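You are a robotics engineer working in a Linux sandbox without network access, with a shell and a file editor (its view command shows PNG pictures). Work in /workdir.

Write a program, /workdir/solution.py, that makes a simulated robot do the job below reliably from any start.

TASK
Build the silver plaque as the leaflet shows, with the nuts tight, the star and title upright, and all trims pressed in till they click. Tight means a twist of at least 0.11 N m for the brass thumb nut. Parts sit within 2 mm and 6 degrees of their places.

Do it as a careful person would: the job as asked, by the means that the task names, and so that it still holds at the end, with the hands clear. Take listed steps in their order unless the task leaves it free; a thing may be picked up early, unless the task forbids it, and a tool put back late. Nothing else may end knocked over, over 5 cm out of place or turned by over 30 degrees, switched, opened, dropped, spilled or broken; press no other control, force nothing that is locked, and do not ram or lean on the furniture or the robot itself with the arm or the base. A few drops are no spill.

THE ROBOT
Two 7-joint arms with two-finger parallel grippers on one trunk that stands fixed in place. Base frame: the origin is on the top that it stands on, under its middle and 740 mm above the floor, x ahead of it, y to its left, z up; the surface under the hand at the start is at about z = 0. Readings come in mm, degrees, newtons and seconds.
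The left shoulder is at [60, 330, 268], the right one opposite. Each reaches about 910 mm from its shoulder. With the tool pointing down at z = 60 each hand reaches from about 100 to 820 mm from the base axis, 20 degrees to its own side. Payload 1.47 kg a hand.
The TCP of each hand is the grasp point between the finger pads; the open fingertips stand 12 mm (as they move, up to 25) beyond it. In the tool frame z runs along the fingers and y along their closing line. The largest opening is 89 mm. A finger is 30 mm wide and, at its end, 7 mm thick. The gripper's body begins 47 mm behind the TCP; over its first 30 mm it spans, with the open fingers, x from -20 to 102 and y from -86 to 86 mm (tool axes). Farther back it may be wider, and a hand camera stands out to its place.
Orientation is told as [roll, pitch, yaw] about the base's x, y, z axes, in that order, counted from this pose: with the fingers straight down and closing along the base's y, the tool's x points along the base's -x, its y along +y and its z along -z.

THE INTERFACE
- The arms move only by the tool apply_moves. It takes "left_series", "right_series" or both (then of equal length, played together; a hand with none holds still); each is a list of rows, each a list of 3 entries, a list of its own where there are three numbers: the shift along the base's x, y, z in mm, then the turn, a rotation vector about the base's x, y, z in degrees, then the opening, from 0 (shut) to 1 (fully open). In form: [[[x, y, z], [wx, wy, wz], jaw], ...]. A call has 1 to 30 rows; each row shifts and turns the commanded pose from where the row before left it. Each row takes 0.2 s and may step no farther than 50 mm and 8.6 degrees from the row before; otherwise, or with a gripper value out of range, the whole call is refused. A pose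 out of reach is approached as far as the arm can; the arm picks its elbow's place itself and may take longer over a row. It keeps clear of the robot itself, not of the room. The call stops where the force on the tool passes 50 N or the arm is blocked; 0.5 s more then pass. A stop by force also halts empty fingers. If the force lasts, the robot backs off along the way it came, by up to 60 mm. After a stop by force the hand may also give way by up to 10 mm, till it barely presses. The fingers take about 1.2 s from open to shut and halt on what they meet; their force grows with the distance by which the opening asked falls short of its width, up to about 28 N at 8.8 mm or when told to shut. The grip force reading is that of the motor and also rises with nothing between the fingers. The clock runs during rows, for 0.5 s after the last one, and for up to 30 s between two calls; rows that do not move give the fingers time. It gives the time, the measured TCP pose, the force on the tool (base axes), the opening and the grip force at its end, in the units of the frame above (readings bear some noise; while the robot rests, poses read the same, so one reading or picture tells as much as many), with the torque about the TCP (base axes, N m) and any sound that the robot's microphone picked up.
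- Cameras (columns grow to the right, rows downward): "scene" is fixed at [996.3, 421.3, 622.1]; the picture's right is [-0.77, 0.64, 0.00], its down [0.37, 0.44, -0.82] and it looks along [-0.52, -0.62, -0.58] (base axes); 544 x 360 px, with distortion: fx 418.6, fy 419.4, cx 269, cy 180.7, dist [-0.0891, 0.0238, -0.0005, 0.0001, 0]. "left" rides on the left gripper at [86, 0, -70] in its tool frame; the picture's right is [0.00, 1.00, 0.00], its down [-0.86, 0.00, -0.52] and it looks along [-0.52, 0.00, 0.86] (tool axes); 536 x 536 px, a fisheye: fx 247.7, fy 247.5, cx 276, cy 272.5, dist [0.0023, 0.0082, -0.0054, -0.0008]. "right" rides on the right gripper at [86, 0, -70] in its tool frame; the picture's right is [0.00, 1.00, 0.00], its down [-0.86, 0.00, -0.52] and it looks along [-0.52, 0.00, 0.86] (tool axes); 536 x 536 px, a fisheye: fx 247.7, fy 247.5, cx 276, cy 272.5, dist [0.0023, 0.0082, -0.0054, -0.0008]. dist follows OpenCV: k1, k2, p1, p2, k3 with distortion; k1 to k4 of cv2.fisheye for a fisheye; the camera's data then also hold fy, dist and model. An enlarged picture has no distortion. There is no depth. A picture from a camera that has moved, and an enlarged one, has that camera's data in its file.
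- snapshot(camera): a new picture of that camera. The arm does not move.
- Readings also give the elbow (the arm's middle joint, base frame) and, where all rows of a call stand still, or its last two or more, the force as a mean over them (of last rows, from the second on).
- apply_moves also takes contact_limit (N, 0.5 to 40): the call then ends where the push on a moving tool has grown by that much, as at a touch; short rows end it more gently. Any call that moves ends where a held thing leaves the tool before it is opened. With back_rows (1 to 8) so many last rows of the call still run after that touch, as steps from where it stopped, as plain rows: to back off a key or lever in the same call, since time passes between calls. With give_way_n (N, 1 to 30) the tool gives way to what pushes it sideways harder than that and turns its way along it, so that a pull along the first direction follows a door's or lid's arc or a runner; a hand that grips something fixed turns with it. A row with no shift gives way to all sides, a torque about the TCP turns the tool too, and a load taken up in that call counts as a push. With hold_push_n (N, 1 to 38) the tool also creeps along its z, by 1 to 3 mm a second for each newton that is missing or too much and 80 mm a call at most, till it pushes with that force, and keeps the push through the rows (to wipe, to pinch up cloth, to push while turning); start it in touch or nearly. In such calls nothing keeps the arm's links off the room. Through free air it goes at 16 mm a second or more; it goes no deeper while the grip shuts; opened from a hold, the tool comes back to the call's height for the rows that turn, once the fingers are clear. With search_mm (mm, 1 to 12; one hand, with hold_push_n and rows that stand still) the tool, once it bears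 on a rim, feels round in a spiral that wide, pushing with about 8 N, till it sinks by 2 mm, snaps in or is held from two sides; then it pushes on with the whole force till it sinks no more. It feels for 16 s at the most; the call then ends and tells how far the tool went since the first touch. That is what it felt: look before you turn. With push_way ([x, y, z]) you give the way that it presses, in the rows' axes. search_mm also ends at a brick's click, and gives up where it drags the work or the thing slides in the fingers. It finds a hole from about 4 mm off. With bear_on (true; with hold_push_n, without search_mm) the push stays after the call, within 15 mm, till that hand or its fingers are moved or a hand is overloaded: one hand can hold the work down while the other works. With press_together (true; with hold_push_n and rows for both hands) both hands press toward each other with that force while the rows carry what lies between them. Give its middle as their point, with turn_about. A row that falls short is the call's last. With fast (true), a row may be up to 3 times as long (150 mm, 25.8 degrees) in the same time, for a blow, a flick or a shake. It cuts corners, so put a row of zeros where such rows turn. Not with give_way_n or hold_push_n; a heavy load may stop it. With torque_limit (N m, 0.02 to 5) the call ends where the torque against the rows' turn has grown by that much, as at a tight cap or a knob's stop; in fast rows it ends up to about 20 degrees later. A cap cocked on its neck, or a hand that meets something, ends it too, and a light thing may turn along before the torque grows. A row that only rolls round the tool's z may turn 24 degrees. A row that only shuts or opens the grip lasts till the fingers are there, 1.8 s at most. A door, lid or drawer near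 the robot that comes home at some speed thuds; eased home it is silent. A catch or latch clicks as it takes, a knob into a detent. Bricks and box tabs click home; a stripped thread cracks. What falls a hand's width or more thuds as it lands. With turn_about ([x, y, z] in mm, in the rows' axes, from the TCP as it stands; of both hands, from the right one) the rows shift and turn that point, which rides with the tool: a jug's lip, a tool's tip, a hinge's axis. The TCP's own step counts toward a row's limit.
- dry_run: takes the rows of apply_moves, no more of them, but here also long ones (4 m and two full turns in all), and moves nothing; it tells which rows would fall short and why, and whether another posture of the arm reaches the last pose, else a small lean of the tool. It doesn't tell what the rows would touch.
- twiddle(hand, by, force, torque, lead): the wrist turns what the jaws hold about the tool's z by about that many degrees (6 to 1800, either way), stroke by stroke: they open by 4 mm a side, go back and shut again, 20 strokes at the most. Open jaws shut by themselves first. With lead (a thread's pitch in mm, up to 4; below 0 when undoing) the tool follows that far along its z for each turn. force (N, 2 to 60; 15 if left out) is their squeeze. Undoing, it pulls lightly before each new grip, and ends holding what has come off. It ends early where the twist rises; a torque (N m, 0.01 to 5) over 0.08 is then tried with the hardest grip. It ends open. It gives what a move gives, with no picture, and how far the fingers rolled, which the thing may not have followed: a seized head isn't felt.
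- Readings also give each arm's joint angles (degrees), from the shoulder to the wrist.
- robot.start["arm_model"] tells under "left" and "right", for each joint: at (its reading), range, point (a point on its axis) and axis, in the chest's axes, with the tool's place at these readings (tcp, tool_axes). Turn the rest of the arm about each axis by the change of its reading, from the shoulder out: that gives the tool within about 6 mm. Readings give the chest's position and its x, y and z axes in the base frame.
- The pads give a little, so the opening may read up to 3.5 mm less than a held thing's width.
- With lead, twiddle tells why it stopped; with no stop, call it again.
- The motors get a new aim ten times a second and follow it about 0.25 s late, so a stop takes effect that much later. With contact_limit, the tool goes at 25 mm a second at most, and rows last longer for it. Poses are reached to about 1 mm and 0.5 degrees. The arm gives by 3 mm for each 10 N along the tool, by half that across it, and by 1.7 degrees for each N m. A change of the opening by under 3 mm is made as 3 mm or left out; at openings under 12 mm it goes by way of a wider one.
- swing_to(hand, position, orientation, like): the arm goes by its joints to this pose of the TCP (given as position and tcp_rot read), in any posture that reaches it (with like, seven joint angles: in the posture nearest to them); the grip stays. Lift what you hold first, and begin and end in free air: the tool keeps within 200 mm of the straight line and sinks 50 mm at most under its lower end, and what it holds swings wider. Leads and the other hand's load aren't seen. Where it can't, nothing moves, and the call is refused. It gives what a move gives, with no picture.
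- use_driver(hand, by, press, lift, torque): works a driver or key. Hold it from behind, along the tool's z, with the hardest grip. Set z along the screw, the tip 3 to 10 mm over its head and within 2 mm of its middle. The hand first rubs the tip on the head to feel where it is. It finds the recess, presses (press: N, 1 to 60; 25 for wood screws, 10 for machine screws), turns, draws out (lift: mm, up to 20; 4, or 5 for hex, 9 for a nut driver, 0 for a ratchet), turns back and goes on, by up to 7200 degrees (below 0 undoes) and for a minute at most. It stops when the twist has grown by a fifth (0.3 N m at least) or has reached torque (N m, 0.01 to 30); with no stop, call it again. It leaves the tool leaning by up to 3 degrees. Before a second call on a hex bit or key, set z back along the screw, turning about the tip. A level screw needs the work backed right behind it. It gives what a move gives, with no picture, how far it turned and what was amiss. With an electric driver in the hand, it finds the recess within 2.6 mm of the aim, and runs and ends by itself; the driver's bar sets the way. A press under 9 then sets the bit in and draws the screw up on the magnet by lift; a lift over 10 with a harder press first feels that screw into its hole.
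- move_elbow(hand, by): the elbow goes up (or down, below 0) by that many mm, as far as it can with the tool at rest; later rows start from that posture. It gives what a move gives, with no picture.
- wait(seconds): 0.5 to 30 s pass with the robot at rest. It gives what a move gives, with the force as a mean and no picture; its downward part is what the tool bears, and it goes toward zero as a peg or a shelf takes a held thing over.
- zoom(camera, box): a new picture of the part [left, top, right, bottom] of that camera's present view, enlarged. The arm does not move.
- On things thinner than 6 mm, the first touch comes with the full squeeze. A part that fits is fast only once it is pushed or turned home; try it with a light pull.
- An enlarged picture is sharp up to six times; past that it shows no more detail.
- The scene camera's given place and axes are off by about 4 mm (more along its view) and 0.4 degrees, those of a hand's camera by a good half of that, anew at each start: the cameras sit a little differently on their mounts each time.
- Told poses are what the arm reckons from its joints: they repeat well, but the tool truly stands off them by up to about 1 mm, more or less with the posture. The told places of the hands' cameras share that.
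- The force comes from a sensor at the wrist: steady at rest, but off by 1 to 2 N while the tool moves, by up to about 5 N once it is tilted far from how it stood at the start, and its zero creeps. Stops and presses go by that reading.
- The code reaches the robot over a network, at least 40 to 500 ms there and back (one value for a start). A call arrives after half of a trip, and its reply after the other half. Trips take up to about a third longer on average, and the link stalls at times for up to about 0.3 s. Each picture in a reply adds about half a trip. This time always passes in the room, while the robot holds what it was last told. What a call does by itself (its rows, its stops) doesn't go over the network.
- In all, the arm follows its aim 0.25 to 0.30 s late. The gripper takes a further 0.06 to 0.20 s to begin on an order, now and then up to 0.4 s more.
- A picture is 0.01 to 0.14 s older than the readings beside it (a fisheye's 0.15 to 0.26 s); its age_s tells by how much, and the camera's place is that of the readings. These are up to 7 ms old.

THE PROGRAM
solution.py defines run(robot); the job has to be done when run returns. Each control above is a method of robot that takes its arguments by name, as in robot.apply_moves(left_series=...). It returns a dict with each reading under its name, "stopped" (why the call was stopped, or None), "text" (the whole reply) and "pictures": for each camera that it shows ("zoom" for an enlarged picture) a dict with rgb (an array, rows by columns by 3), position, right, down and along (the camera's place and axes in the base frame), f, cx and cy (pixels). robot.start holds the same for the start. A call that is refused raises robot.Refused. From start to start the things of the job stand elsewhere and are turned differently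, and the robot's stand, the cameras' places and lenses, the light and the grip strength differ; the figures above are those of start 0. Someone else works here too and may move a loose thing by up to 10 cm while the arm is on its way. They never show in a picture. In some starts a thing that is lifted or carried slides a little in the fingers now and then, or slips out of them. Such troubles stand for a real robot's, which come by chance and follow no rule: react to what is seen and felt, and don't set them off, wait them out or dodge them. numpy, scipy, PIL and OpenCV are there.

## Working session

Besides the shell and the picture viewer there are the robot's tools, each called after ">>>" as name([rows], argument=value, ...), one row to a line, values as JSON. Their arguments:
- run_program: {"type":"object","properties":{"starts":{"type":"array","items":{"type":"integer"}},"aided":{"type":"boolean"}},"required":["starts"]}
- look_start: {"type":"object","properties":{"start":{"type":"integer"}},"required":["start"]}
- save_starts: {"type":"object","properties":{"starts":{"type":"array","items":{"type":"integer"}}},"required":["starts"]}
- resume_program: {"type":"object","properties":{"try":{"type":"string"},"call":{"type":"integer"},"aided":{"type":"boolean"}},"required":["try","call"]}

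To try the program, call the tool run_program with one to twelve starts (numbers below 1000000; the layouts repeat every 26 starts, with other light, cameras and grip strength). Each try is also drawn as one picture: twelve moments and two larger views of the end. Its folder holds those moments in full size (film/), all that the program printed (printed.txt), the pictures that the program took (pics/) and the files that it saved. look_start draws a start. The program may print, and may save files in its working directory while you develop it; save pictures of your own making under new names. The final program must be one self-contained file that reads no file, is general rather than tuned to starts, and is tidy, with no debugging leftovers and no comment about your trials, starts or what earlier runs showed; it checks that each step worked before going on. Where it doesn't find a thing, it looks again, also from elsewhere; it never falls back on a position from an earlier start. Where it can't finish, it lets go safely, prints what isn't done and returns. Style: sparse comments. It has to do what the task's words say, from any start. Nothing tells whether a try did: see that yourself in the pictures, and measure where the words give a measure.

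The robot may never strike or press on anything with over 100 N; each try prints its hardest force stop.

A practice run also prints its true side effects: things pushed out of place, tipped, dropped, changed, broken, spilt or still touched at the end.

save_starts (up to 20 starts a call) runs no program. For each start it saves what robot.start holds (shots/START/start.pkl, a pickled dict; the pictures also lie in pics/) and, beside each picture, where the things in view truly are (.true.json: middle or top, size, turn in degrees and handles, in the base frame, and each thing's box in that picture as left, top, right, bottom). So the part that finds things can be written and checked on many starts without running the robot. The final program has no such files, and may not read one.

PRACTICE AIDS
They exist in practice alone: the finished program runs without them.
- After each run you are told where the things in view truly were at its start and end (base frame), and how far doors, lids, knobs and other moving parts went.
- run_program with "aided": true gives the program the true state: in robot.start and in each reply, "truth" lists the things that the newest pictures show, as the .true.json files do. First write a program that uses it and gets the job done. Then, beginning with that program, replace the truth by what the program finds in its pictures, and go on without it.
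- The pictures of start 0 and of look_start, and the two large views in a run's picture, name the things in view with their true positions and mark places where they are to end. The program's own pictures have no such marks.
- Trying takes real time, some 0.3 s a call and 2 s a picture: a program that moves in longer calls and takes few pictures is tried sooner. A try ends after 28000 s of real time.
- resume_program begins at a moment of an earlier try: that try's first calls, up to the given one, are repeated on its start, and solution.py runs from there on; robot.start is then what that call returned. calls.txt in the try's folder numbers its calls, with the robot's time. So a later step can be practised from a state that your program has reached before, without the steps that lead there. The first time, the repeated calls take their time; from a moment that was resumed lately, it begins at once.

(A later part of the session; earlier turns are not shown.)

```bash
cd /workdir; cat src/h_job.py
```

```text
class Job:
    def __init__(self, robot):
        self.rig = Rig(robot)
        self.left, self.right = self.rig.left, self.rig.right
        self.bench = Bench(self.rig)
        self.stale, self.clicks = True, 0

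    def steps(self):
        """(what is to be done, method, arguments), in the leaflet's order."""
        steps = [("finding the parts", self.find_parts), ("setting the small parts upright", self.tidy_all),
                 ("readying the right hand", self.change_hands)]
        steps += [(sheet.name, self.lay, sheet) for sheet in SHEETS]
        steps += [("parking the right hand", self.park, self.right)]
        steps += [("collar", self.put_collar, flat(*corner, FRONT)) for corner in CORNERS]
        steps += [("nut", self.put_nut, flat(*corner, NUT_BASE)) for corner in CORNERS]
        return steps + [(kind.name, self.put_trim, kind, seat) for kind, seat in TRIMS]

    def persist(self, name, step, *arguments):
        for _ in range(5):
            try:
                step(*arguments)
                return True
            except Trouble as trouble:
                print(f"{name}: {trouble}")
                self.let_go()
        return False

    def let_go(self):
        """Sets down what the hands hold and lifts them off the work."""
        self.stale = True
        for arm in (self.left, self.right):
            try:
                if arm.load and abs(arm.gap - arm.load.width) < 4:
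                    arm.rise()
                    self.put_back(arm)
            except Trouble as trouble:
                print(f"setting down: {trouble}")
            try:
                if arm.aim[2, 3] < SAFE_HEIGHT - 3 or arm.load:
                    self.release(arm, 5)
                    arm.travel(upright(arm.aim, max(SAFE_HEIGHT, arm.aim[2, 3])))
            except Trouble as trouble:
                print(f"backing off: {trouble}")

    def put_back(self, arm):
        arm.travel(shifted(arm.load.goal, UP * 25))
        arm.feel(27, 2.0, 1.5)
        self.release(arm, 6)

    def park(self, arm):
        y = -600 if arm is self.right else 420
        arm.travel(pose((450, y, 270), tool_axes(90 * arm.sign)))

    def find_parts(self):
        bench, left = self.bench, self.left
        if not bench.sheets:
            bench.spot_sheets(bench.overview(self.right, 470, -300), SHEETS)
        self.park(self.right)
        if bench.tray is None:
            bench.find_tray()
        left.opening = 36
        bench.see_plaque(left)
        bench.calibrate(left)
        bench.see_plaque(left)
        self.refresh()

    def change_hands(self):
        self.park(self.left)
        self.right.opening = 50
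        self.bench.calibrate(self.right)

    def refresh(self):
        if self.stale:
            self.bench.survey()
            self.stale = False

    # Picking up and setting down

    @staticmethod
    def take(arm, grip, above):
        """Feels its way down round the part from that far above, grips it and lifts it."""
        hover = shifted(grip.goal, UP * above)
        arm.go(hover, step=15)
        arm.settle(hover)
        met = arm.feel(above, 3.5, 2.5)
        if met and arm.at[2, 3] > grip.goal[2, 3] + 1.5:
            raise Trouble(f"the fingers met something over the {grip.kind.name}")
        if met:
            arm.feel(-1.0)
        grip.held[:3, 3] += arm.off(grip.goal)[0] @ grip.goal[:3, :3] * (1, 0, 1)
        arm.grip(grip.width - 7)
        if not -3.5 < arm.gap - grip.width < 2.5:
            raise Trouble(f"the fingers missed the {grip.kind.name}")
        arm.load = grip
        arm.rise()

    @staticmethod
    def release(arm, spare):
        arm.load = None
        arm.grip(min(arm.gap + spare, 89))
        arm.rise()

    def confirm(self, part, grip):
        """Looks at the part from above the grip, and tells whether it still lies as it was thought to."""
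        arm, kind = self.left, part.kind
        arm.travel(shifted(grip.goal, UP * 45), grip.opening)
        view = tinted(arm.look(around(carry(part.at, kind.points), 14)), kind.colour, part.at[:3, 3])
        at, quality = fit([view], kind.solid, part.at, (1.5, 1.5, 0, 0, 0, 2 * bool(kind.period)), (3, 2, 1, 1),
                          tinted_edge)
        return apart(at, part.at) < 2 and (quality + coverage([view], kind, at)) / 2 > min(0.5, part.quality - 0.15)

    def pick(self, part, plan):
        """Picks the part up by the best grip that plan gives for it, if there is one."""
        grip = max(plan(part), key=lambda g: g.score, default=None)
        if grip and not self.confirm(part, grip):
            self.bench.look_again(part)
            grip = max(plan(part), key=lambda g: g.score, default=None)
            if grip:
                self.left.travel(shifted(grip.goal, UP * 45), grip.opening)
        if grip:
            part.misses += 1
            top = carry(part.at, part.kind.points)[:, 2].max()
            self.take(self.left, grip, top + 5 + tip_reach(grip.width) - grip.goal[2, 3])
            self.bench.loose.remove(part)
        return grip

    def check_held(self, arm, grip):
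        """Takes in by a look how the part sits in the fingers."""
        kind = grip.kind
        if abs(arm.gap - grip.width) > 4:
            raise Trouble(f"the {kind.name} has slipped out")
        if kind in SHEETS:
            view = arm.look(carry(arm.at @ grip.held, around(kind.face.points))).riding()
            tries = [fit([view], kind.face, grip.held, (2, 1, 0.7, 1, 1, 1), (3, 2, 1, 1)),
                     fit([view], kind.face, grip.held, (8, 2, 4, 3, 10, 3), (9, 6, 3, 2, 1, 1))]
        else:
            middle = carry(grip.held, kind.middle)
            view = tinted(arm.look(carry(arm.at, around(middle[None], 34))).riding(), kind.colour, middle)
            tries = [fit([view], kind.solid, grip.held, loose, reaches, tinted_edge) for loose, reaches in (
                ((1.5, 0.3, 0, 0, 0, 2 * (kind is STAR)), (3, 2, 1, 1)),
                ((6, 0.3, 3, 0, 12, 3 * (kind is STAR)), (7, 4, 2, 1, 1)))]
        held, quality = max(tries[0], (tries[1][0], tries[1][1] - 0.12), key=lambda t: t[1])
        if quality > 0.4:
            grip.held = held

    def next_yaw(self, kind, at):
        """The yaw that the hand needs for the next pick of a part that lies so, or None if it has a choice."""
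        if kind is TITLE:
            return yaw_of(at) - yaw_of(self.bench.plaque) + 90
        return bearing(at[:3, 2]) + 180 if tilt_of(at) > 35 else None

    def set_down(self, grip):
        """Sets the held part on a free spot of the tray, as near to upright as the hand can lean."""
        arm, kind, bench = self.left, grip.kind, self.bench
        lean, obstacles, options = righting(grip)[0], bench.obstacles(), []
        spots = carry(bench.tray, box(np.arange(-65, 130, 15), np.arange(-85, 86, 17), [TRAY]))
        margin = min(norm(kind.points[:, :2]).max(), 20)
        spots = [(obstacles.room(spot + ring(margin, 4, 12)), spot) for spot in spots]
        for yaw in range(70, 126, 18) if lean > 35 else range(45, 270, 20):
            axes = tool_axes(yaw, lean)
            lies = pose(axes=axes) @ grip.held
            under = (*carry(lies, kind.middle)[:2], carry(lies, kind.points)[:, 2].min())
            for space, spot in spots:
                goal, then = pose(spot - under, axes), self.next_yaw(kind, lies)
                if space > 10 and (then is None or abs(wrap(then - arm.middle(spot))) < 100):
                    room = obstacles.hand_room(goal, grip.width + 8)
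                    if room > 2 and arm.strain(goal) < WRIST_RANGE:
                        options.append((min(room, 5) + space / 4 - apart(goal, arm.aim) / 100
                                        - abs(wrap(yaw - yaw_of_tool(arm.aim))) / 200, goal))
        if not options:
            raise Trouble(f"there is no free spot for the {kind.name}")
        goal = max(options, key=lambda option: option[0])[1]
        arm.travel(shifted(goal, UP * 22))
        arm.feel(16, 3.5, 3.0)
        if arm.at[2, 3] > goal[2, 3] + 2:
            arm.feel(10, 2.0, 0.8)
        part = Part(kind, arm.at @ grip.held, 0.0)
        self.release(arm, 8)
        bench.loose.append(part)
        return part

    def tidy_grips(self, part):
        for grip in grips(self.left, part.kind, part.at, self.bench.obstacles(part), (-CORNER, -6, 0, 6, CORNER)):
            grip.score -= righting(grip)[1] / 8 + abs((part.at[:3, :3].T @ grip.goal[:3, 1])[2]) * 10
            yield grip

    def tidy(self, part):
        """Lifts a part that lies badly and sets it down better; tells whether it could be gripped."""
        grip = self.pick(part, self.tidy_grips)
        if grip:
            self.bench.look_again(self.set_down(grip))
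        return bool(grip)

    def tidy_all(self):
        self.refresh()
        for _ in range(16):
            tilted = [part for part in self.bench.loose if tilt_of(part.at) > 5 and part.misses < 2]
            if not any(self.tidy(part) for part in sorted(tilted, key=lambda p: apart(p.at, self.left.aim))):
                break

    def fetch(self, kind, seat):
        """Picks up a part of that kind so that it can be set on the seat."""
        bench, arm = self.bench, self.left

        def plan(part):
            if tilt_of(part.at) > 5:
                return
            obstacles, rooms = bench.obstacles(part), {}
            offsets = {NUT: (0, -5, 5), STAR: (0, -4, 4), TITLE: (0, -6, 6)}.get(kind, (0, -7, 7))
            for grip in grips(arm, kind, part.at, obstacles, offsets):
                key = tuple(grip.held[:3, 3].round()) + (tuple(grip.held[:2, 0].round()) if kind.period else ())
                if key not in rooms:
                    rooms[key] = max((room for room, _ in placings(arm, grip, bench.plaque @ seat, obstacles)), default=0)
                grip.score += 1.5 * min(rooms[key], 3) - 0.3 * abs(grip.held[0, 3]) * (kind is NUT)
                if rooms[key]:
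                    yield grip

        self.refresh()
        for _ in range(6):
            parts = [part for part in bench.loose if part.kind is kind]
            parts.sort(key=lambda p: 3 * p.misses - 10 * min(p.quality, 0.6) - max((g.score for g in plan(p)), default=-9))
            if not parts:
                raise Trouble(f"no {kind.name} is to be seen")
            grip = self.pick(parts[0], plan)
            if grip:
                return grip
            if not any(self.tidy(part) for part in parts) and not self.make_room(parts[0]):
                break
        raise Trouble(f"the {kind.name} lies where it cannot be gripped")

    def make_room(self, part):
        near = [other for other in self.bench.loose if other is not part and apart(other.at, part.at) < 45]
        return any(self.tidy(other) for other in sorted(near, key=lambda other: apart(other.at, part.at)))

    # Fitting

    def insert(self, arm, grip, goal, rim, sink):
        """Lowers the held part to goal. It meets a post or a hole at the height rim, and has to sink on from there."""
        bottom = carry(goal, grip.held[:3, 3])[2]
        hover = shifted(goal, UP * (rim - bottom + 2.5))
        arm.go(shifted(hover, UP * 8), hover, step=8)
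        arm.settle(hover, grip.held[:3, 3])

        def sunk():
            return rim - carry(arm.at, grip.held[:3, 3])[2]

        if arm.feel(8.5) and sunk() < sink:
            arm.search(3.5)
        if sunk() < sink:
            raise Trouble(f"the {grip.kind.name} does not go in")
        if sunk() > 4 and arm.at[2, 3] > goal[2, 3] + 1:
            arm.feel(arm.at[2, 3] - goal[2, 3] + 1, 3.0, 2.0)

    @staticmethod
    def touch(arm, point, yaw, above, opening=0.0):
        """How far over the point the fingertips meet something."""
        goal = pose(point + UP * tip_reach(opening), tool_axes(yaw))
        arm.travel(shifted(goal, UP * above), opening)
        arm.feel(above + 4, 2.0, 1.8)
        return arm.at[2, 3] - goal[2, 3]

    def square_yaw(self, arm, turned):
        """A yaw that is turned by so much against the plaque, or by half a turn more."""
        middle = arm.middle(self.bench.plaque[:3, 3])
        return middle + wrap(yaw_of(self.bench.plaque) + turned - middle, 180)

    def lay(self, sheet):
        """Lays the sheet on the stack and pats it, on its ends too if it lies high."""
        arm, bench = self.right, self.bench
        if sheet in bench.laid:
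            bench.see_plaque(arm)
        else:
            self.drop_in(sheet)
        for k, x in enumerate((0, 0) if sheet is MIRROR else (-22, 58, -56, -22)):
            point = carry(bench.plaque @ sheet.seat, (x, 0, sheet.loops[0][0, 2]))
            high = self.touch(arm, point, self.square_yaw(arm, 90), POST_TOP + 8 - point[2], 20 * (sheet is MIRROR))
            if high > 2:
                arm.press(8)
            arm.rise()
            if k == 0 and high < 2:
                break
        if high < -2.5:
            bench.laid.remove(sheet)
        if not -2.5 <= high <= 2:
            raise Trouble(f"the {sheet.name} is {high:.1f} mm off its height")

    def drop_in(self, sheet):
        """Takes the sheet by its edges and lets it down over its posts."""
        arm, bench = self.right, self.bench
        at = bench.see_sheet(arm, sheet)
        helds = [inverse(flat(0, 0, 0, yaw) @ pose((sheet.grip, 0, 0.9 + tip_reach(sheet.width)), tool_axes(side)))
                 for yaw in range(0, 360, 90 if sheet is MIRROR else 360) for side in (90, -90)]
        seats = [sheet.seat @ flat(0, 0, 0, yaw) for yaw in range(0, 360, 90 if sheet is MIRROR else 360)]

        def strain(held, seat):
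            return max(arm.strain(a @ inverse(held)) for a in (at, bench.plaque @ seat))

        held, seat = min(itertools.product(helds, seats), key=lambda pair: strain(*pair))
        grip = Grip(sheet, at @ inverse(held), held, sheet.width, sheet.width + 8)
        arm.travel(shifted(grip.goal, UP * 35), grip.opening)
        self.take(arm, grip, 10)
        del bench.sheets[sheet]
        bench.see_plaque(arm)
        rim = PIN_TOP if sheet is MIRROR else POST_TOP
        arm.travel(shifted(bench.plaque @ seat @ inverse(held), UP * (POST_TOP + 30 - seat[2, 3])))
        self.check_held(arm, grip)
        self.insert(arm, grip, bench.plaque @ seat @ inverse(grip.held), rim, 3.5)
        bench.laid.append(sheet)
        bench.front = max(bench.front, seat[2, 3] + SHEET)
        self.release(arm, 6)

    def bring(self, kind, seat, rim, sink, yaw=90.0):
        """Fetches a small part and lowers it onto its seat, with the hand as near to that yaw as room allows."""
        arm, bench = self.left, self.bench
        grip = self.fetch(kind, seat)
        if kind is TITLE or kind in GEMS:
            place = bench.see_front(arm) @ seat
        else:
            bench.see_plaque(arm)
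            place = bench.plaque @ seat

        def best(yaw):
            options = placings(arm, grip, place, bench.obstacles())
            if not options or -grip.held[2, 2] < np.cos(np.radians(4 if kind is NUT else 12)):
                raise Trouble(f"the {kind.name} has shifted in the fingers")
            return max(options, key=lambda o: min(o[0], 4) - abs(wrap(yaw_of_tool(o[1]) - yaw)) / 100)[1]

        arm.travel(shifted(best(yaw), UP * (POST_TOP + 20 - seat[2, 3])))
        self.check_held(arm, grip)
        self.insert(arm, grip, best(yaw_of_tool(arm.aim)), rim, sink)
        return grip

    def has(self, kind, seat):
        return any(other is kind and at is seat for other, at in self.bench.fitted)

    def forget(self, seat):
        self.bench.fitted = [(kind, at) for kind, at in self.bench.fitted if at is not seat]

    def put_collar(self, seat):
        arm, bench = self.left, self.bench
        if self.has(COLLAR, seat):
            bench.see_plaque(arm)
        else:
            self.bring(COLLAR, seat, POST_TOP, 3.5)
            bench.fitted.append((COLLAR, seat))
            self.release(arm, 6)
        high = self.touch(arm, carry(bench.plaque @ seat, UP * COLLAR.height), yaw_of_tool(arm.aim), 12, 9.5)
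        if high > 2:
            arm.press(10)
        arm.rise()
        if high < -2.5:
            self.forget(seat)
        if abs(high) > 2.5:
            raise Trouble(f"the collar is {high:.1f} mm off its height")

    def sweep(self, seat):
        """The first and the last yaw of a stroke over that post."""
        arm, place = self.left, carry(self.bench.plaque @ seat, UP * 28)
        yaws = list(arm.middle(place) + np.arange(140, -141, -10))
        obstacles = self.bench.obstacles()
        free = list(itertools.takewhile(
            lambda yaw: obstacles.hand_room(pose(place + UP * 20, tool_axes(yaw)), 24) > 5, yaws[6:]))
        return yaws[0], free[-1] if free else yaws[6]

    def put_nut(self, seat):
        arm, bench = self.left, self.bench
        if self.has(NUT, seat):
            bench.see_plaque(arm)
        else:
            self.start_nut(seat)
        high = self.touch(arm, carry(bench.plaque @ seat, UP * NUT.height), self.sweep(seat)[0], 16)
        arm.rise(8)
        if high < -2.5:
            self.forget(seat)
            raise Trouble("the nut is not on its post")
        self.screw_down(seat, max(high, 0))
        bench.see_plaque(arm)
        high = self.touch(arm, carry(bench.plaque @ seat, UP * NUT.height), 90, 10)
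        arm.rise()
        if abs(high) > 2:
            raise Trouble(f"the nut is {high:.1f} mm off its height")

    def start_nut(self, seat):
        """Sets a nut on its post and gives it a first turn about its own axis."""
        arm = self.left
        first, last = self.sweep(seat)
        grip = self.bring(NUT, shifted(seat, UP * (NUT_LEAD - NUT_BASE)), POST_TOP, 1.2, first - 10)
        self.bench.fitted.append((NUT, seat))
        arm.load = None
        centre = inverse(pose(grip.held[:3, 3]))
        base, now = carry(arm.aim, grip.held[:3, 3]) - UP * 1.2, first + wrap(yaw_of_tool(arm.aim) - first + 150) - 150
        goals = [pose(base, tool_axes(yaw)) @ centre for yaw in np.arange(now, max(last, now - 200), -8)]
        arm.play(arm.rows(goals), goals[-1], torque_limit=0.15)
        self.release(arm, 7)

    def screw_down(self, seat, high):
        """Turns the nut down from that height over its seat, stroke by stroke, until it is tight."""
        arm, width = self.left, NUT.ways[0][1]
        first, last = self.sweep(seat)
        count = int(np.ceil((first - last) / 23))
        angle, lead = (first - last) / count, (first - last) / 360

        def start():
            return pose(carry(self.bench.plaque @ seat, UP * (max(high, 0) + 3.5 + tip_reach(width))), tool_axes(first))

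        arm.travel(shifted(start(), UP * 16), width + 7)
        arm.settle(shifted(start(), UP * 16))
        if arm.feel(16, 4, 2.5):
            raise Trouble("the fingers do not get round the nut")
        for _ in range(int(4000 / (first - last))):
            shut, sink = width - 3, np.clip(high, 0, lead)
            rows = [arm.row(opening=shut), arm.row(-1.6 * UP, opening=shut)]
            rows += [arm.row(by=-angle * UP, opening=shut)] * count
            rows += [arm.row(), arm.row((1.6 - sink) * UP)] + [arm.row(by=angle * UP)] * count
            high -= lead
            if arm.play(rows, start(), torque_limit=0.11) or high < -2:
                arm.grip(width + 7)
                arm.go(pose(start()[:3, 3], tool_axes(yaw_of_tool(arm.aim))), start())
                tight = self.clinch(arm)
                arm.grip(width + 7)
                if tight:
                    return arm.rise()
                arm.go(pose(start()[:3, 3], tool_axes(yaw_of_tool(arm.aim))), start())
        raise Trouble("the nut does not get tight")

    @staticmethod
    def clinch(arm):
        """Turns slowly with the hardest grip, pushing so that the plaque stays; tells whether the twist held twice."""
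        arm.grip(0)
        stops = 0
        for _ in range(7):
            rows = [arm.row(-2.5 * UP)] + [arm.row(by=-2 * UP)] * 8 + [arm.row(2.5 * UP)]
            stopped = arm.play(rows, torque_limit=0.17)
            stops = stops + 1 if stopped and "torque" in stopped else 0
            if stops == 2:
                return True
        return False

    def put_trim(self, kind, seat):
        arm, bench = self.left, self.bench
        if not self.has(kind, seat):
            self.clicks = self.rig.clicks
            self.bring(kind, seat, PIN_TOP if kind is STAR else FRONT + kind.depth, 2.5)
            bench.fitted.append((kind, seat))
            self.release(arm, 4.5)
        place = self.check_trim(kind, seat)
        yaw = self.square_yaw(arm, 90 if kind is TITLE else 0)
        high = self.touch(arm, carry(place, UP * kind.height), yaw, 12)
        if high < 3:
            arm.press(42, lambda: self.rig.clicks > self.clicks)
        arm.rise()
        if self.rig.clicks == self.clicks:
            high = self.touch(arm, carry(place, UP * kind.height), yaw, 8)
            arm.rise()
            if high > 1:
                raise Trouble(f"the {kind.name} has not gone home")
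            print(f"{kind.name}: it is down, but no click was heard")

    def check_trim(self, kind, seat):
        """The trim's place, after a look that shows it there."""
        arm, bench = self.left, self.bench
        place = bench.see_front(arm) @ seat
        view = tinted(arm.look(around(carry(place, kind.points), 14)), kind.colour, place[:3, 3])
        at, quality = fit([view], kind.solid, place, (1, 1, 0, 0, 0, 5 * bool(kind.period)), (3, 2, 1, 1), tinted_edge)
        if quality < 0.3:
            self.forget(seat)
            raise Trouble(f"the {kind.name} is not in its place")
        return place


def run(robot):
    job = Job(robot)
    steps = job.steps()
    while steps and job.persist(*steps[0]):
        steps.pop(0)
    job.persist("parking the left hand", job.park, job.left)
    print("Not done: " + ", ".join(step[0] for step in steps) if steps else "The plaque is built.")
```

```bash
cd /workdir; cat dev/trace.py dev/mock.py dev/dbg.py; cat mont.py; ls runs
```

```text
# ---- dev only ----
import pickle as _pickle, time as _time, sys as _sys, os as _os, traceback as _tb
np.set_printoptions(precision=2, suppress=True, linewidth=200)
_T0=_time.time(); _N=[0]; _C=[0]; _KEEP=True
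def p6(a): return np.r_[a[:3,3], turn_of(a[:3,:3])] if a is not None else None
def pp(a): return None if a is None else f'{a[:3,3]} tilt {tilt_of(a):.0f} yaw {yaw_of(a):.1f}'
def log(*a): print(*a, file=open('log.txt','a'), flush=True)
def _who(skip=()):
    f=_sys._getframe(2); names=[]
    while f and len(names)<3:
        n=f.f_code.co_name
        if n in ('persist','run'): break
        if not n.startswith(('<','_')) and n not in ('call','ask','picture','play','look','wrapped'): names.append(n)
        f=f.f_back
    return '<'.join(names)
_ask=Rig.ask
def _ask2(self,name,**a):
    r=_ask(self,name,**a); _C[0]+=1
    if name not in ('zoom','snapshot'):
        h='left' if 'left_series' in a or a.get('hand')=='left' else 'right'
        extra=[t[:46] if 'as much as was asked' in t or 'torque grew' in t else t[:260] for t in r['text'].split('\n') if t and not t.startswith(('left_','right_','chest','time_s','left joints','right joints'))]
        log(f'#{_C[0]} {r["time_s"]:.0f}s',h[0],_who(),len(a.get(h+'_series',())),r[h+'_position'],r[h+'_tcp_rot'],'F',r[h+'_ft_force'],'Tz',r[h+'_ft_torque'][2],'gap',r[h+'_finger_gap'],r[h+'_finger_force'],'j7',r[h+'_joint angles'][6],extra or '')
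    return r
Rig.ask=_ask2
_look=Arm.look
def _look2(self,points=None):
    view=_look(self,points); _N[0]+=1; n=f'{_N[0]:03d}_'+_who().split('<')[0]
    cv2.imwrite(n+'.png', view.rgb[..., 2::-1].astype(np.uint8))
    _pickle.dump(dict(lens=view.lens, told=view.told, fix=view.mount.fix, white=view.mount.white, hidden=cv2.imencode('.png',view.hidden)[1], tool=view.tool), open(n+'.view','wb'))
    log('   pic',n); return view
Arm.look=_look2
_fit=fit
def fit(views,shape,guess,loose,reaches,judge=first_edge):
    at,q=_fit(views,shape,guess,loose,reaches,judge); w=_who()
    if not any(x in w for x in ('locate','tried','read_title')): log('   fit',w,pp(at),'d',np.r_[at[:3,3]-guess[:3,3],turn_of(at[:3,:3]@guess[:3,:3].T)],'q %.2f'%q); _pickle.dump((_N[0],w,guess,at,q),open('fits.pkl','ab'))
    return at,q
_cal=calibrate
def calibrate(views,*a):
    at,q=_cal(views,*a); log('   calibrate',pp(at),'q %.2f'%q,p6(views[0].mount.fix)); return at,q
_loc=locate
def locate(views,kind,rough):
    at,q=_loc(views,kind,rough); log('   LOCATE',kind.name,pp(at),'q %.2f'%q,'from',rough); _pickle.dump((_N[0],kind.name,rough,at,q),open('locs.pkl','ab')); return at,q
_take=Job.take
def _take2(arm,grip,above):
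    log('   TAKE',grip.kind.name,grip.goal[:3,3],'yaw %.0f'%yaw_of_tool(grip.goal),'held',grip.held[:3,3],'open',grip.opening,'score %.1f'%grip.score); return _take(arm,grip,above)
Job.take=staticmethod(_take2)
_NAMES={k.name:k for k in KINDS+SHEETS}
def dump(job):
    b=job.bench
    return dict(calls=_C[0],fix=[(a.mount.fix,a.mount.white) for a in (job.left,job.right)],plaque=b.plaque,tray=b.tray,sureness=b.sureness,front=b.front,sheets={s.name:a for s,a in b.sheets.items()},laid=[s.name for s in b.laid],loose=[(p.kind.name,p.at,p.quality,p.misses) for p in b.loose],fitted=[(k.name,s) for k,s in b.fitted],stale=job.stale)
def restore(job,d):
    b=job.bench
    for a,(f,w) in zip((job.left,job.right),d['fix']): a.mount.fix,a.mount.white=f,w
    b.plaque,b.tray,b.sureness,b.front=d['plaque'],d['tray'],d['sureness'],d['front']; job.stale=d['stale']; _C[0]=d['calls']
    b.sheets={_NAMES[n]:a for n,a in d['sheets'].items()}; b.laid=[_NAMES[n] for n in d['laid']]; b.fitted=[(_NAMES[n],s) for n,s in d['fitted']]
    b.loose=[Part(_NAMES[n],a,q) for n,a,q,m in d['loose']]
_persist=Job.persist; _S=[0]
def _persist2(self,name,step,*a):
    log(f'==== step {_S[0]} {name} after call {_C[0]} real {_time.time()-_T0:.0f}'); _pickle.dump(dump(self),open(f'state{_S[0]:02d}.pkl','wb')); _S[0]+=1
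    def wrapped(*a):
        try: return step(*a)
        except Trouble as t: log('!!!! TROUBLE',t,[f.name for f in _tb.extract_tb(t.__traceback__)][1:]); raise
    return _persist(self,name,wrapped,*a)
Job.persist=_persist2
class Resumed:
    def __init__(s,robot):
        s.r=robot; pics={c:robot.snapshot(camera=c)['pictures'][c] for c in ('left','right')}
        s.start=dict(robot.wait(seconds=0.5)); s.start['pictures']=pics
    def __getattr__(s,n): return getattr(s.r,n)
def run_steps(robot,first=0,last=99,state=None):
    job=Job(Resumed(robot) if state else robot)
    if state: restore(job,_pickle.load(open(state,'rb'))); _S[0]=first; _C[0]+=3
    steps=job.steps()[first:last]
    while steps and job.persist(*steps[0]): steps.pop(0)
    _pickle.dump(dump(job),open(f'state{_S[0]:02d}.pkl','wb')); log(f'==== end after call {_C[0]} real {_time.time()-_T0:.0f}')
    print('left:',[s[0] for s in steps],'calls',_C[0],'real',round(_time.time()-_T0)); return job
"""Kinematic stand-in: checks planning, row limits and code paths without pictures."""
import sys,os; sys.path.insert(0,'/workdir/dev')
from dbg import *
import sol, time
from scipy.spatial.transform import Rotation
class Robot:
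    class Refused(Exception): pass
    def __init__(s,st,parts,P,tray,sheets):
        s.start=st; s.parts=parts; s.P=P; s.tray=tray; s.sheets=sheets; s.t=0; s.calls=0; s.pics=0
        s.at={h:pose(st[h+'_position'],tool_axes(0)) for h in ('left','right')}; s.yaw={'left':0,'right':0}; s.gap={'left':89,'right':89}; s.force=0; s.job=None
    def apply_moves(s,left_series=None,right_series=None,**o):
        h='left' if left_series else 'right'; rows=left_series or right_series; assert 1<=len(rows)<=30; stopped=None; arm=getattr(s.job,h); s.calls+=1; text=''
        import inspect; stack=[f.function for f in inspect.stack(0)]
        for sh,tu,op in rows:
            a=s.at[h]; roll=norm(sh)<1e-9 and norm(np.cross(tu,a[:3,2]))<0.3
            assert norm(sh)<=50 and norm(tu)<=(24 if roll else 8.6) and 0<=op<=1,(sh,tu,op)
            b=pose(a[:3,3]+sh,turn(tu)@a[:3,:3]); s.yaw[h]+=wrap(yaw_of_tool(b)-yaw_of_tool(a)); s.at[h]=b; s.t+=.2
            j7=arm.sign*(s.yaw[h]-arm.middle(b[:3,3])); 
            if abs(j7)>168: print('J7',h,round(j7),stack[2:6])
            fl=inspect.stack(0); loc={f.function:f.frame.f_locals for f in fl}
            g=op*89
            if 'take' in stack and g<loc['take']['grip'].width: g=loc['take']['grip'].width
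            elif arm.load and g<arm.load.width: g=arm.load.width
            s.gap[h]=g
            if s.job.bench.tray is not None and s.job.bench.plaque is not None and 'feel' not in stack and 'screw_down' not in stack and 'start_nut' not in stack and 'press' not in stack and 'grip' not in stack:
                r=s.job.bench.obstacles().hand_room(b,g)
                if r<0.5: print('ROOM',round(r,1),b[:3,3].round(),round(yaw_of_tool(b)),stack[2:6])
            if 'contact_limit' in o and sh[2]<0:
                z=None
                if 'touch' in stack: z=loc['touch']['goal'][2,3]
                if 'insert' in stack: z=loc['insert']['goal'][2,3]
                if 'set_down' in stack: z=loc['set_down']['goal'][2,3]
                if z is not None and b[2,3]<z: b[2,3]=z; stopped='force'; break
            if 'torque_limit' in o and tu[2]<0 and ('clinch' in stack or ('screw_down' in stack and loc['screw_down']['high']<0)): stopped='torque'; break
        if 'press' in stack: text='heard: snap'
        s.t+=.8; r=dict(stopped=stopped,text=text)
        for k in ('left','right'):
            ar=getattr(s.job,k)
            r.update({k+'_position':list(s.at[k][:3,3]),k+'_tcp_rot':list(Rotation.from_matrix(s.at[k][:3,:3]@FINGERS_DOWN).as_euler('xyz',degrees=True)),k+'_finger_gap':s.gap[k],k+'_ft_force':[0,0,0],k+'_joint angles':[0]*6+[ar.sign*(s.yaw[k]-ar.middle(s.at[k][:3,3]))]})
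        return r
def mock(n,parts,verbose=True):
    st=pickle.load(open(f'/workdir/shots/{n}/start.pkl','rb')); T={}
    for c in ('left','right','scene'):
        for t in json.load(open(f'/workdir/shots/{n}/pics/000_{c}.true.json'))['things']: T.setdefault(t['name'],t)
    at=lambda t,z:flat(*t['centre'][:2],z,t['yaw']+90)
    P=at(T['plaque back'],0); sheets={s:at(T[s.name.replace(' card',' window card')],14) for s in SHEETS}
    tray=flat(450,round((sheets[BLUE][1,3]+375-35)/50)*50+35,0)
    R=Robot(st,parts,P,tray,sheets); job=Job(R); R.job=job; b=job.bench
    def see_plaque(arm): arm.travel(overhead(arm,P[:3,3])); b.plaque=P; R.pics+=1
    def see_sheet(arm,s): arm.travel(overhead(arm,sheets[s][:3,3])); b.sheets[s]=sheets[s]; R.pics+=1; return sheets[s]
    def survey():
        if not b.loose and not b.fitted: b.loose=[Part(k,a,.8) for k,a in parts]
    def look_again(p):
        a=p.at; t=tilt_of(a); k=p.kind; new=0 if t<(12 if k in GEMS else 40) else 46 if k in GEMS and t<65 else 90
        c=carry(a,k.middle); A=turn(UP*yaw_of(a)) if k.period else turn(UP*bearing(a[:3,2]))@turn((0,new,0))
        p.at=pose(c-A@k.middle,A); p.at[2,3]+=6-carry(p.at,k.points)[:,2].min()
        if verbose: print('   tidied',k.name,'lean',round(np.degrees(np.arccos(np.clip(-job.left.aim[2,2],-1,1)))),'yaw',round(yaw_of_tool(job.left.aim)),'left',round(t),'->',new,p.at[:3,3].round())
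    b.see_plaque=see_plaque; b.see_sheet=see_sheet; b.survey=survey; b.look_again=look_again
    b.see_front=lambda arm:(see_plaque(arm),P)[1]; b.calibrate=lambda arm:None; b.find_tray=lambda:setattr(b,'tray',tray); b.spot_sheets=lambda v,s:b.sheets.update(sheets)
    b.overview=lambda arm,x,y:arm.travel(overhead(arm,(x,y),270))
    job.confirm=lambda p,g:(job.left.travel(shifted(g.goal,UP*45),g.opening),True)[1]; job.check_held=lambda a,g:None; job.check_trim=lambda k,s:P@s
    take=Job.take; ins=job.insert
    def take2(arm,g,above):
        if verbose and g.kind in KINDS: print('  take',g.kind.name,'tilt',round(np.degrees(np.arccos(np.clip(-g.held[2,2],-1,1)))),g.goal[:3,3].round(),'yaw',round(yaw_of_tool(g.goal)),'held',g.held[:3,3].round(1),'spare',round(g.opening-g.width),'score %.1f'%g.score,end='')
        take(arm,g,above)
    def ins2(arm,g,goal,*a):
        if verbose and g.kind in KINDS: print('   place yaw',round(yaw_of_tool(goal)),'room %.1f'%b.obstacles().hand_room(goal,g.width+4.5,g.width))
        ins(arm,g,goal,*a)
    job.take=take2; job.insert=ins2
    t0=time.time()
    for step in job.steps():
        if not job.persist(*step): print('FAILED',step[0]); break
    print('layout',n,'robot s',round(R.t),'calls',R.calls,'cpu',round(time.time()-t0))
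if __name__=='__main__':
    for n in map(int,sys.argv[1:]):
        f=f'/tmp/parts{n}.pkl'
        if not os.path.exists(f): pickle.dump([(k.name,locate(vs,k,a[:3,3])[0]) for _,k,a,vs in captures(f'/workdir/runs/013_start{n}')],open(f,'wb'))
        mock(n,[(BYNAME[k],a) for k,a in pickle.load(open(f,'rb'))])
import sys; sys.path.insert(0,'/workdir'); sys.path.insert(0,'/workdir/dev')
from sol import *
import pickle, glob, json
from vis import load, loadj
from mont import mont
np.set_printoptions(precision=2, suppress=True, linewidth=160)
def V(path, mount): return View(load(path), mount)
def overlay(view, items, k=1, crop=None):
    im = cv2.resize(view.rgb[..., 2::-1].astype(np.uint8), None, fx=k, fy=k, interpolation=cv2.INTER_CUBIC)
    allp=[]
    for (shape, at), col in zip(items, [(0,255,255),(255,0,255),(0,0,255),(255,255,0)]*9):
        p, t = shape.contour(carry(inverse(at), view.place)); u = (view.project(carry(at, p)) + .5) * k - .5; allp.append(u)
        for q in u:
            if abs(q).max()<1e4: cv2.circle(im, tuple(int(round(v*8)) for v in q), 5, col, -1, cv2.LINE_AA, 3)
    if crop:
        u=np.concatenate(allp); c=(u.min(0)+u.max(0))/2; r=(u.max(0)-u.min(0)).max()/2*crop
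        im=cv2.getRectSubPix(im,(int(2*r),int(2*r)),tuple(map(float,c)))
    return im
def p6(a): return np.r_[a[:3,3], turn_of(a[:3,:3])]
def show(ims, cols=3, size=500): mont('/workdir/v/a.png', ims, cols, size)
def rect(hx,hy,c=0,cx=0,cy=0,z=0):
    p=[(hx,hy-c),(hx-c,hy),(-hx+c,hy),(-hx,hy-c),(-hx,-hy+c),(-hx+c,-hy),(hx-c,-hy),(hx,-hy+c)] if c else [(hx,hy),(-hx,hy),(-hx,-hy),(hx,-hy)]
    return np.array([(x+cx,y+cy,z) for x,y in p],float)
def rectify(view, at, x0,x1,y0,y1,z=0,res=0.1,grid=5):
    X,Y=np.meshgrid(np.arange(x0,x1,res),np.arange(y1,y0,-res))
    im=cv2.remap(view.rgb,*view.project(carry(at,np.stack([X,Y,X*0+z],-1))).astype(np.float32).transpose(2,0,1),cv2.INTER_CUBIC)
    im=np.clip(im,0,255).astype(np.uint8)[...,::-1].copy()
    if grid:
        for x in np.arange(np.ceil(x0/grid)*grid,x1,grid):
            for y in np.arange(np.ceil(y0/grid)*grid,y1,grid):
                cv2.circle(im,(int(round((x-x0)/res)),int(round((y1-y)/res))),2 if (x%(2*grid)==0 and y%(2*grid)==0) else 1,(0,255,255) if x or y else (0,0,255),-1)
    return im
def LV(path, mount=None):
    d=pickle.load(open(path.replace('.png','').replace('.view','')+'.view','rb')); v=View.__new__(View)
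    v.rgb=cv2.imread(path.replace('.png','').replace('.view','')+'.png')[...,::-1].astype(np.float32); v.lens=d['lens']; v.told=d['told']; v.tool=d['tool']
    v.hidden=None if d['hidden'] is None else cv2.imdecode(d['hidden'],0)
    if mount is None: mount=Mount(); mount.fix=d['fix']; mount.white=d.get('white',mount.white)
    v.mount=mount; v.blurs={}; return v
def rundir(i): return f'/workdir/runs/005_start{i}' if i<2 else f'/workdir/runs/006_start{i}' if i<14 else f'/workdir/runs/007_start{i}'

import sol
BYNAME={k.name:k for k in sol.KINDS}
def captures(run):
    found,white=pickle.load(open(run+'/found.pkl','rb'))
    for n,(k,s,a) in enumerate(found):
        vs=[LV(f) for f in sorted(glob.glob(f'{run}/*_p{n:02d}_*.view'))]
        for v in vs: v.mount.white=white
        yield n,BYNAME[k],a,vs
import sys,cv2,numpy as np
def mont(out, files, cols=3, size=None):
    g=[]
    for f in files:
        im=cv2.imread(f) if isinstance(f,str) else f
        if im is None: continue
        if size: im=cv2.resize(im,(size,int(round(im.shape[0]*size/im.shape[1]))),interpolation=cv2.INTER_AREA if size<im.shape[1] else cv2.INTER_CUBIC)
        if isinstance(f,str): cv2.putText(im,f.split('/')[-1][:-4],(3,14),0,0.5,(0,255,255),1)
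        g.append(im)
    H=max(i.shape[0] for i in g); W=max(i.shape[1] for i in g)
    rows=(len(g)+cols-1)//cols
    o=np.zeros((rows*H,cols*W,3),np.uint8)
    for k,i in enumerate(g): o[k//cols*H:k//cols*H+i.shape[0],k%cols*W:k%cols*W+i.shape[1]]=i
    cv2.imwrite(out,o)
if __name__=='__main__':
    cols=int(sys.argv[1]); size=int(sys.argv[2]); mont('/workdir/v/a.png',sys.argv[3:],cols,size or None)
003_start7
004_start5
005_start0
005_start1
006_start10
006_start11
006_start12
006_start13
006_start2
006_start3
006_start4
006_start5
006_start6
006_start7
006_start8
006_start9
007_start14
007_start15
007_start16
007_start17
007_start18
007_start19
007_start20
007_start21
007_start22
007_start23
007_start24
007_start25
008_start14
009_start14
010_start15
011_start15
012_start15
013_start12
013_start17
013_start2
013_start23
013_start5
013_start9
014_start15
015_start15
016_start15
017_start15
```

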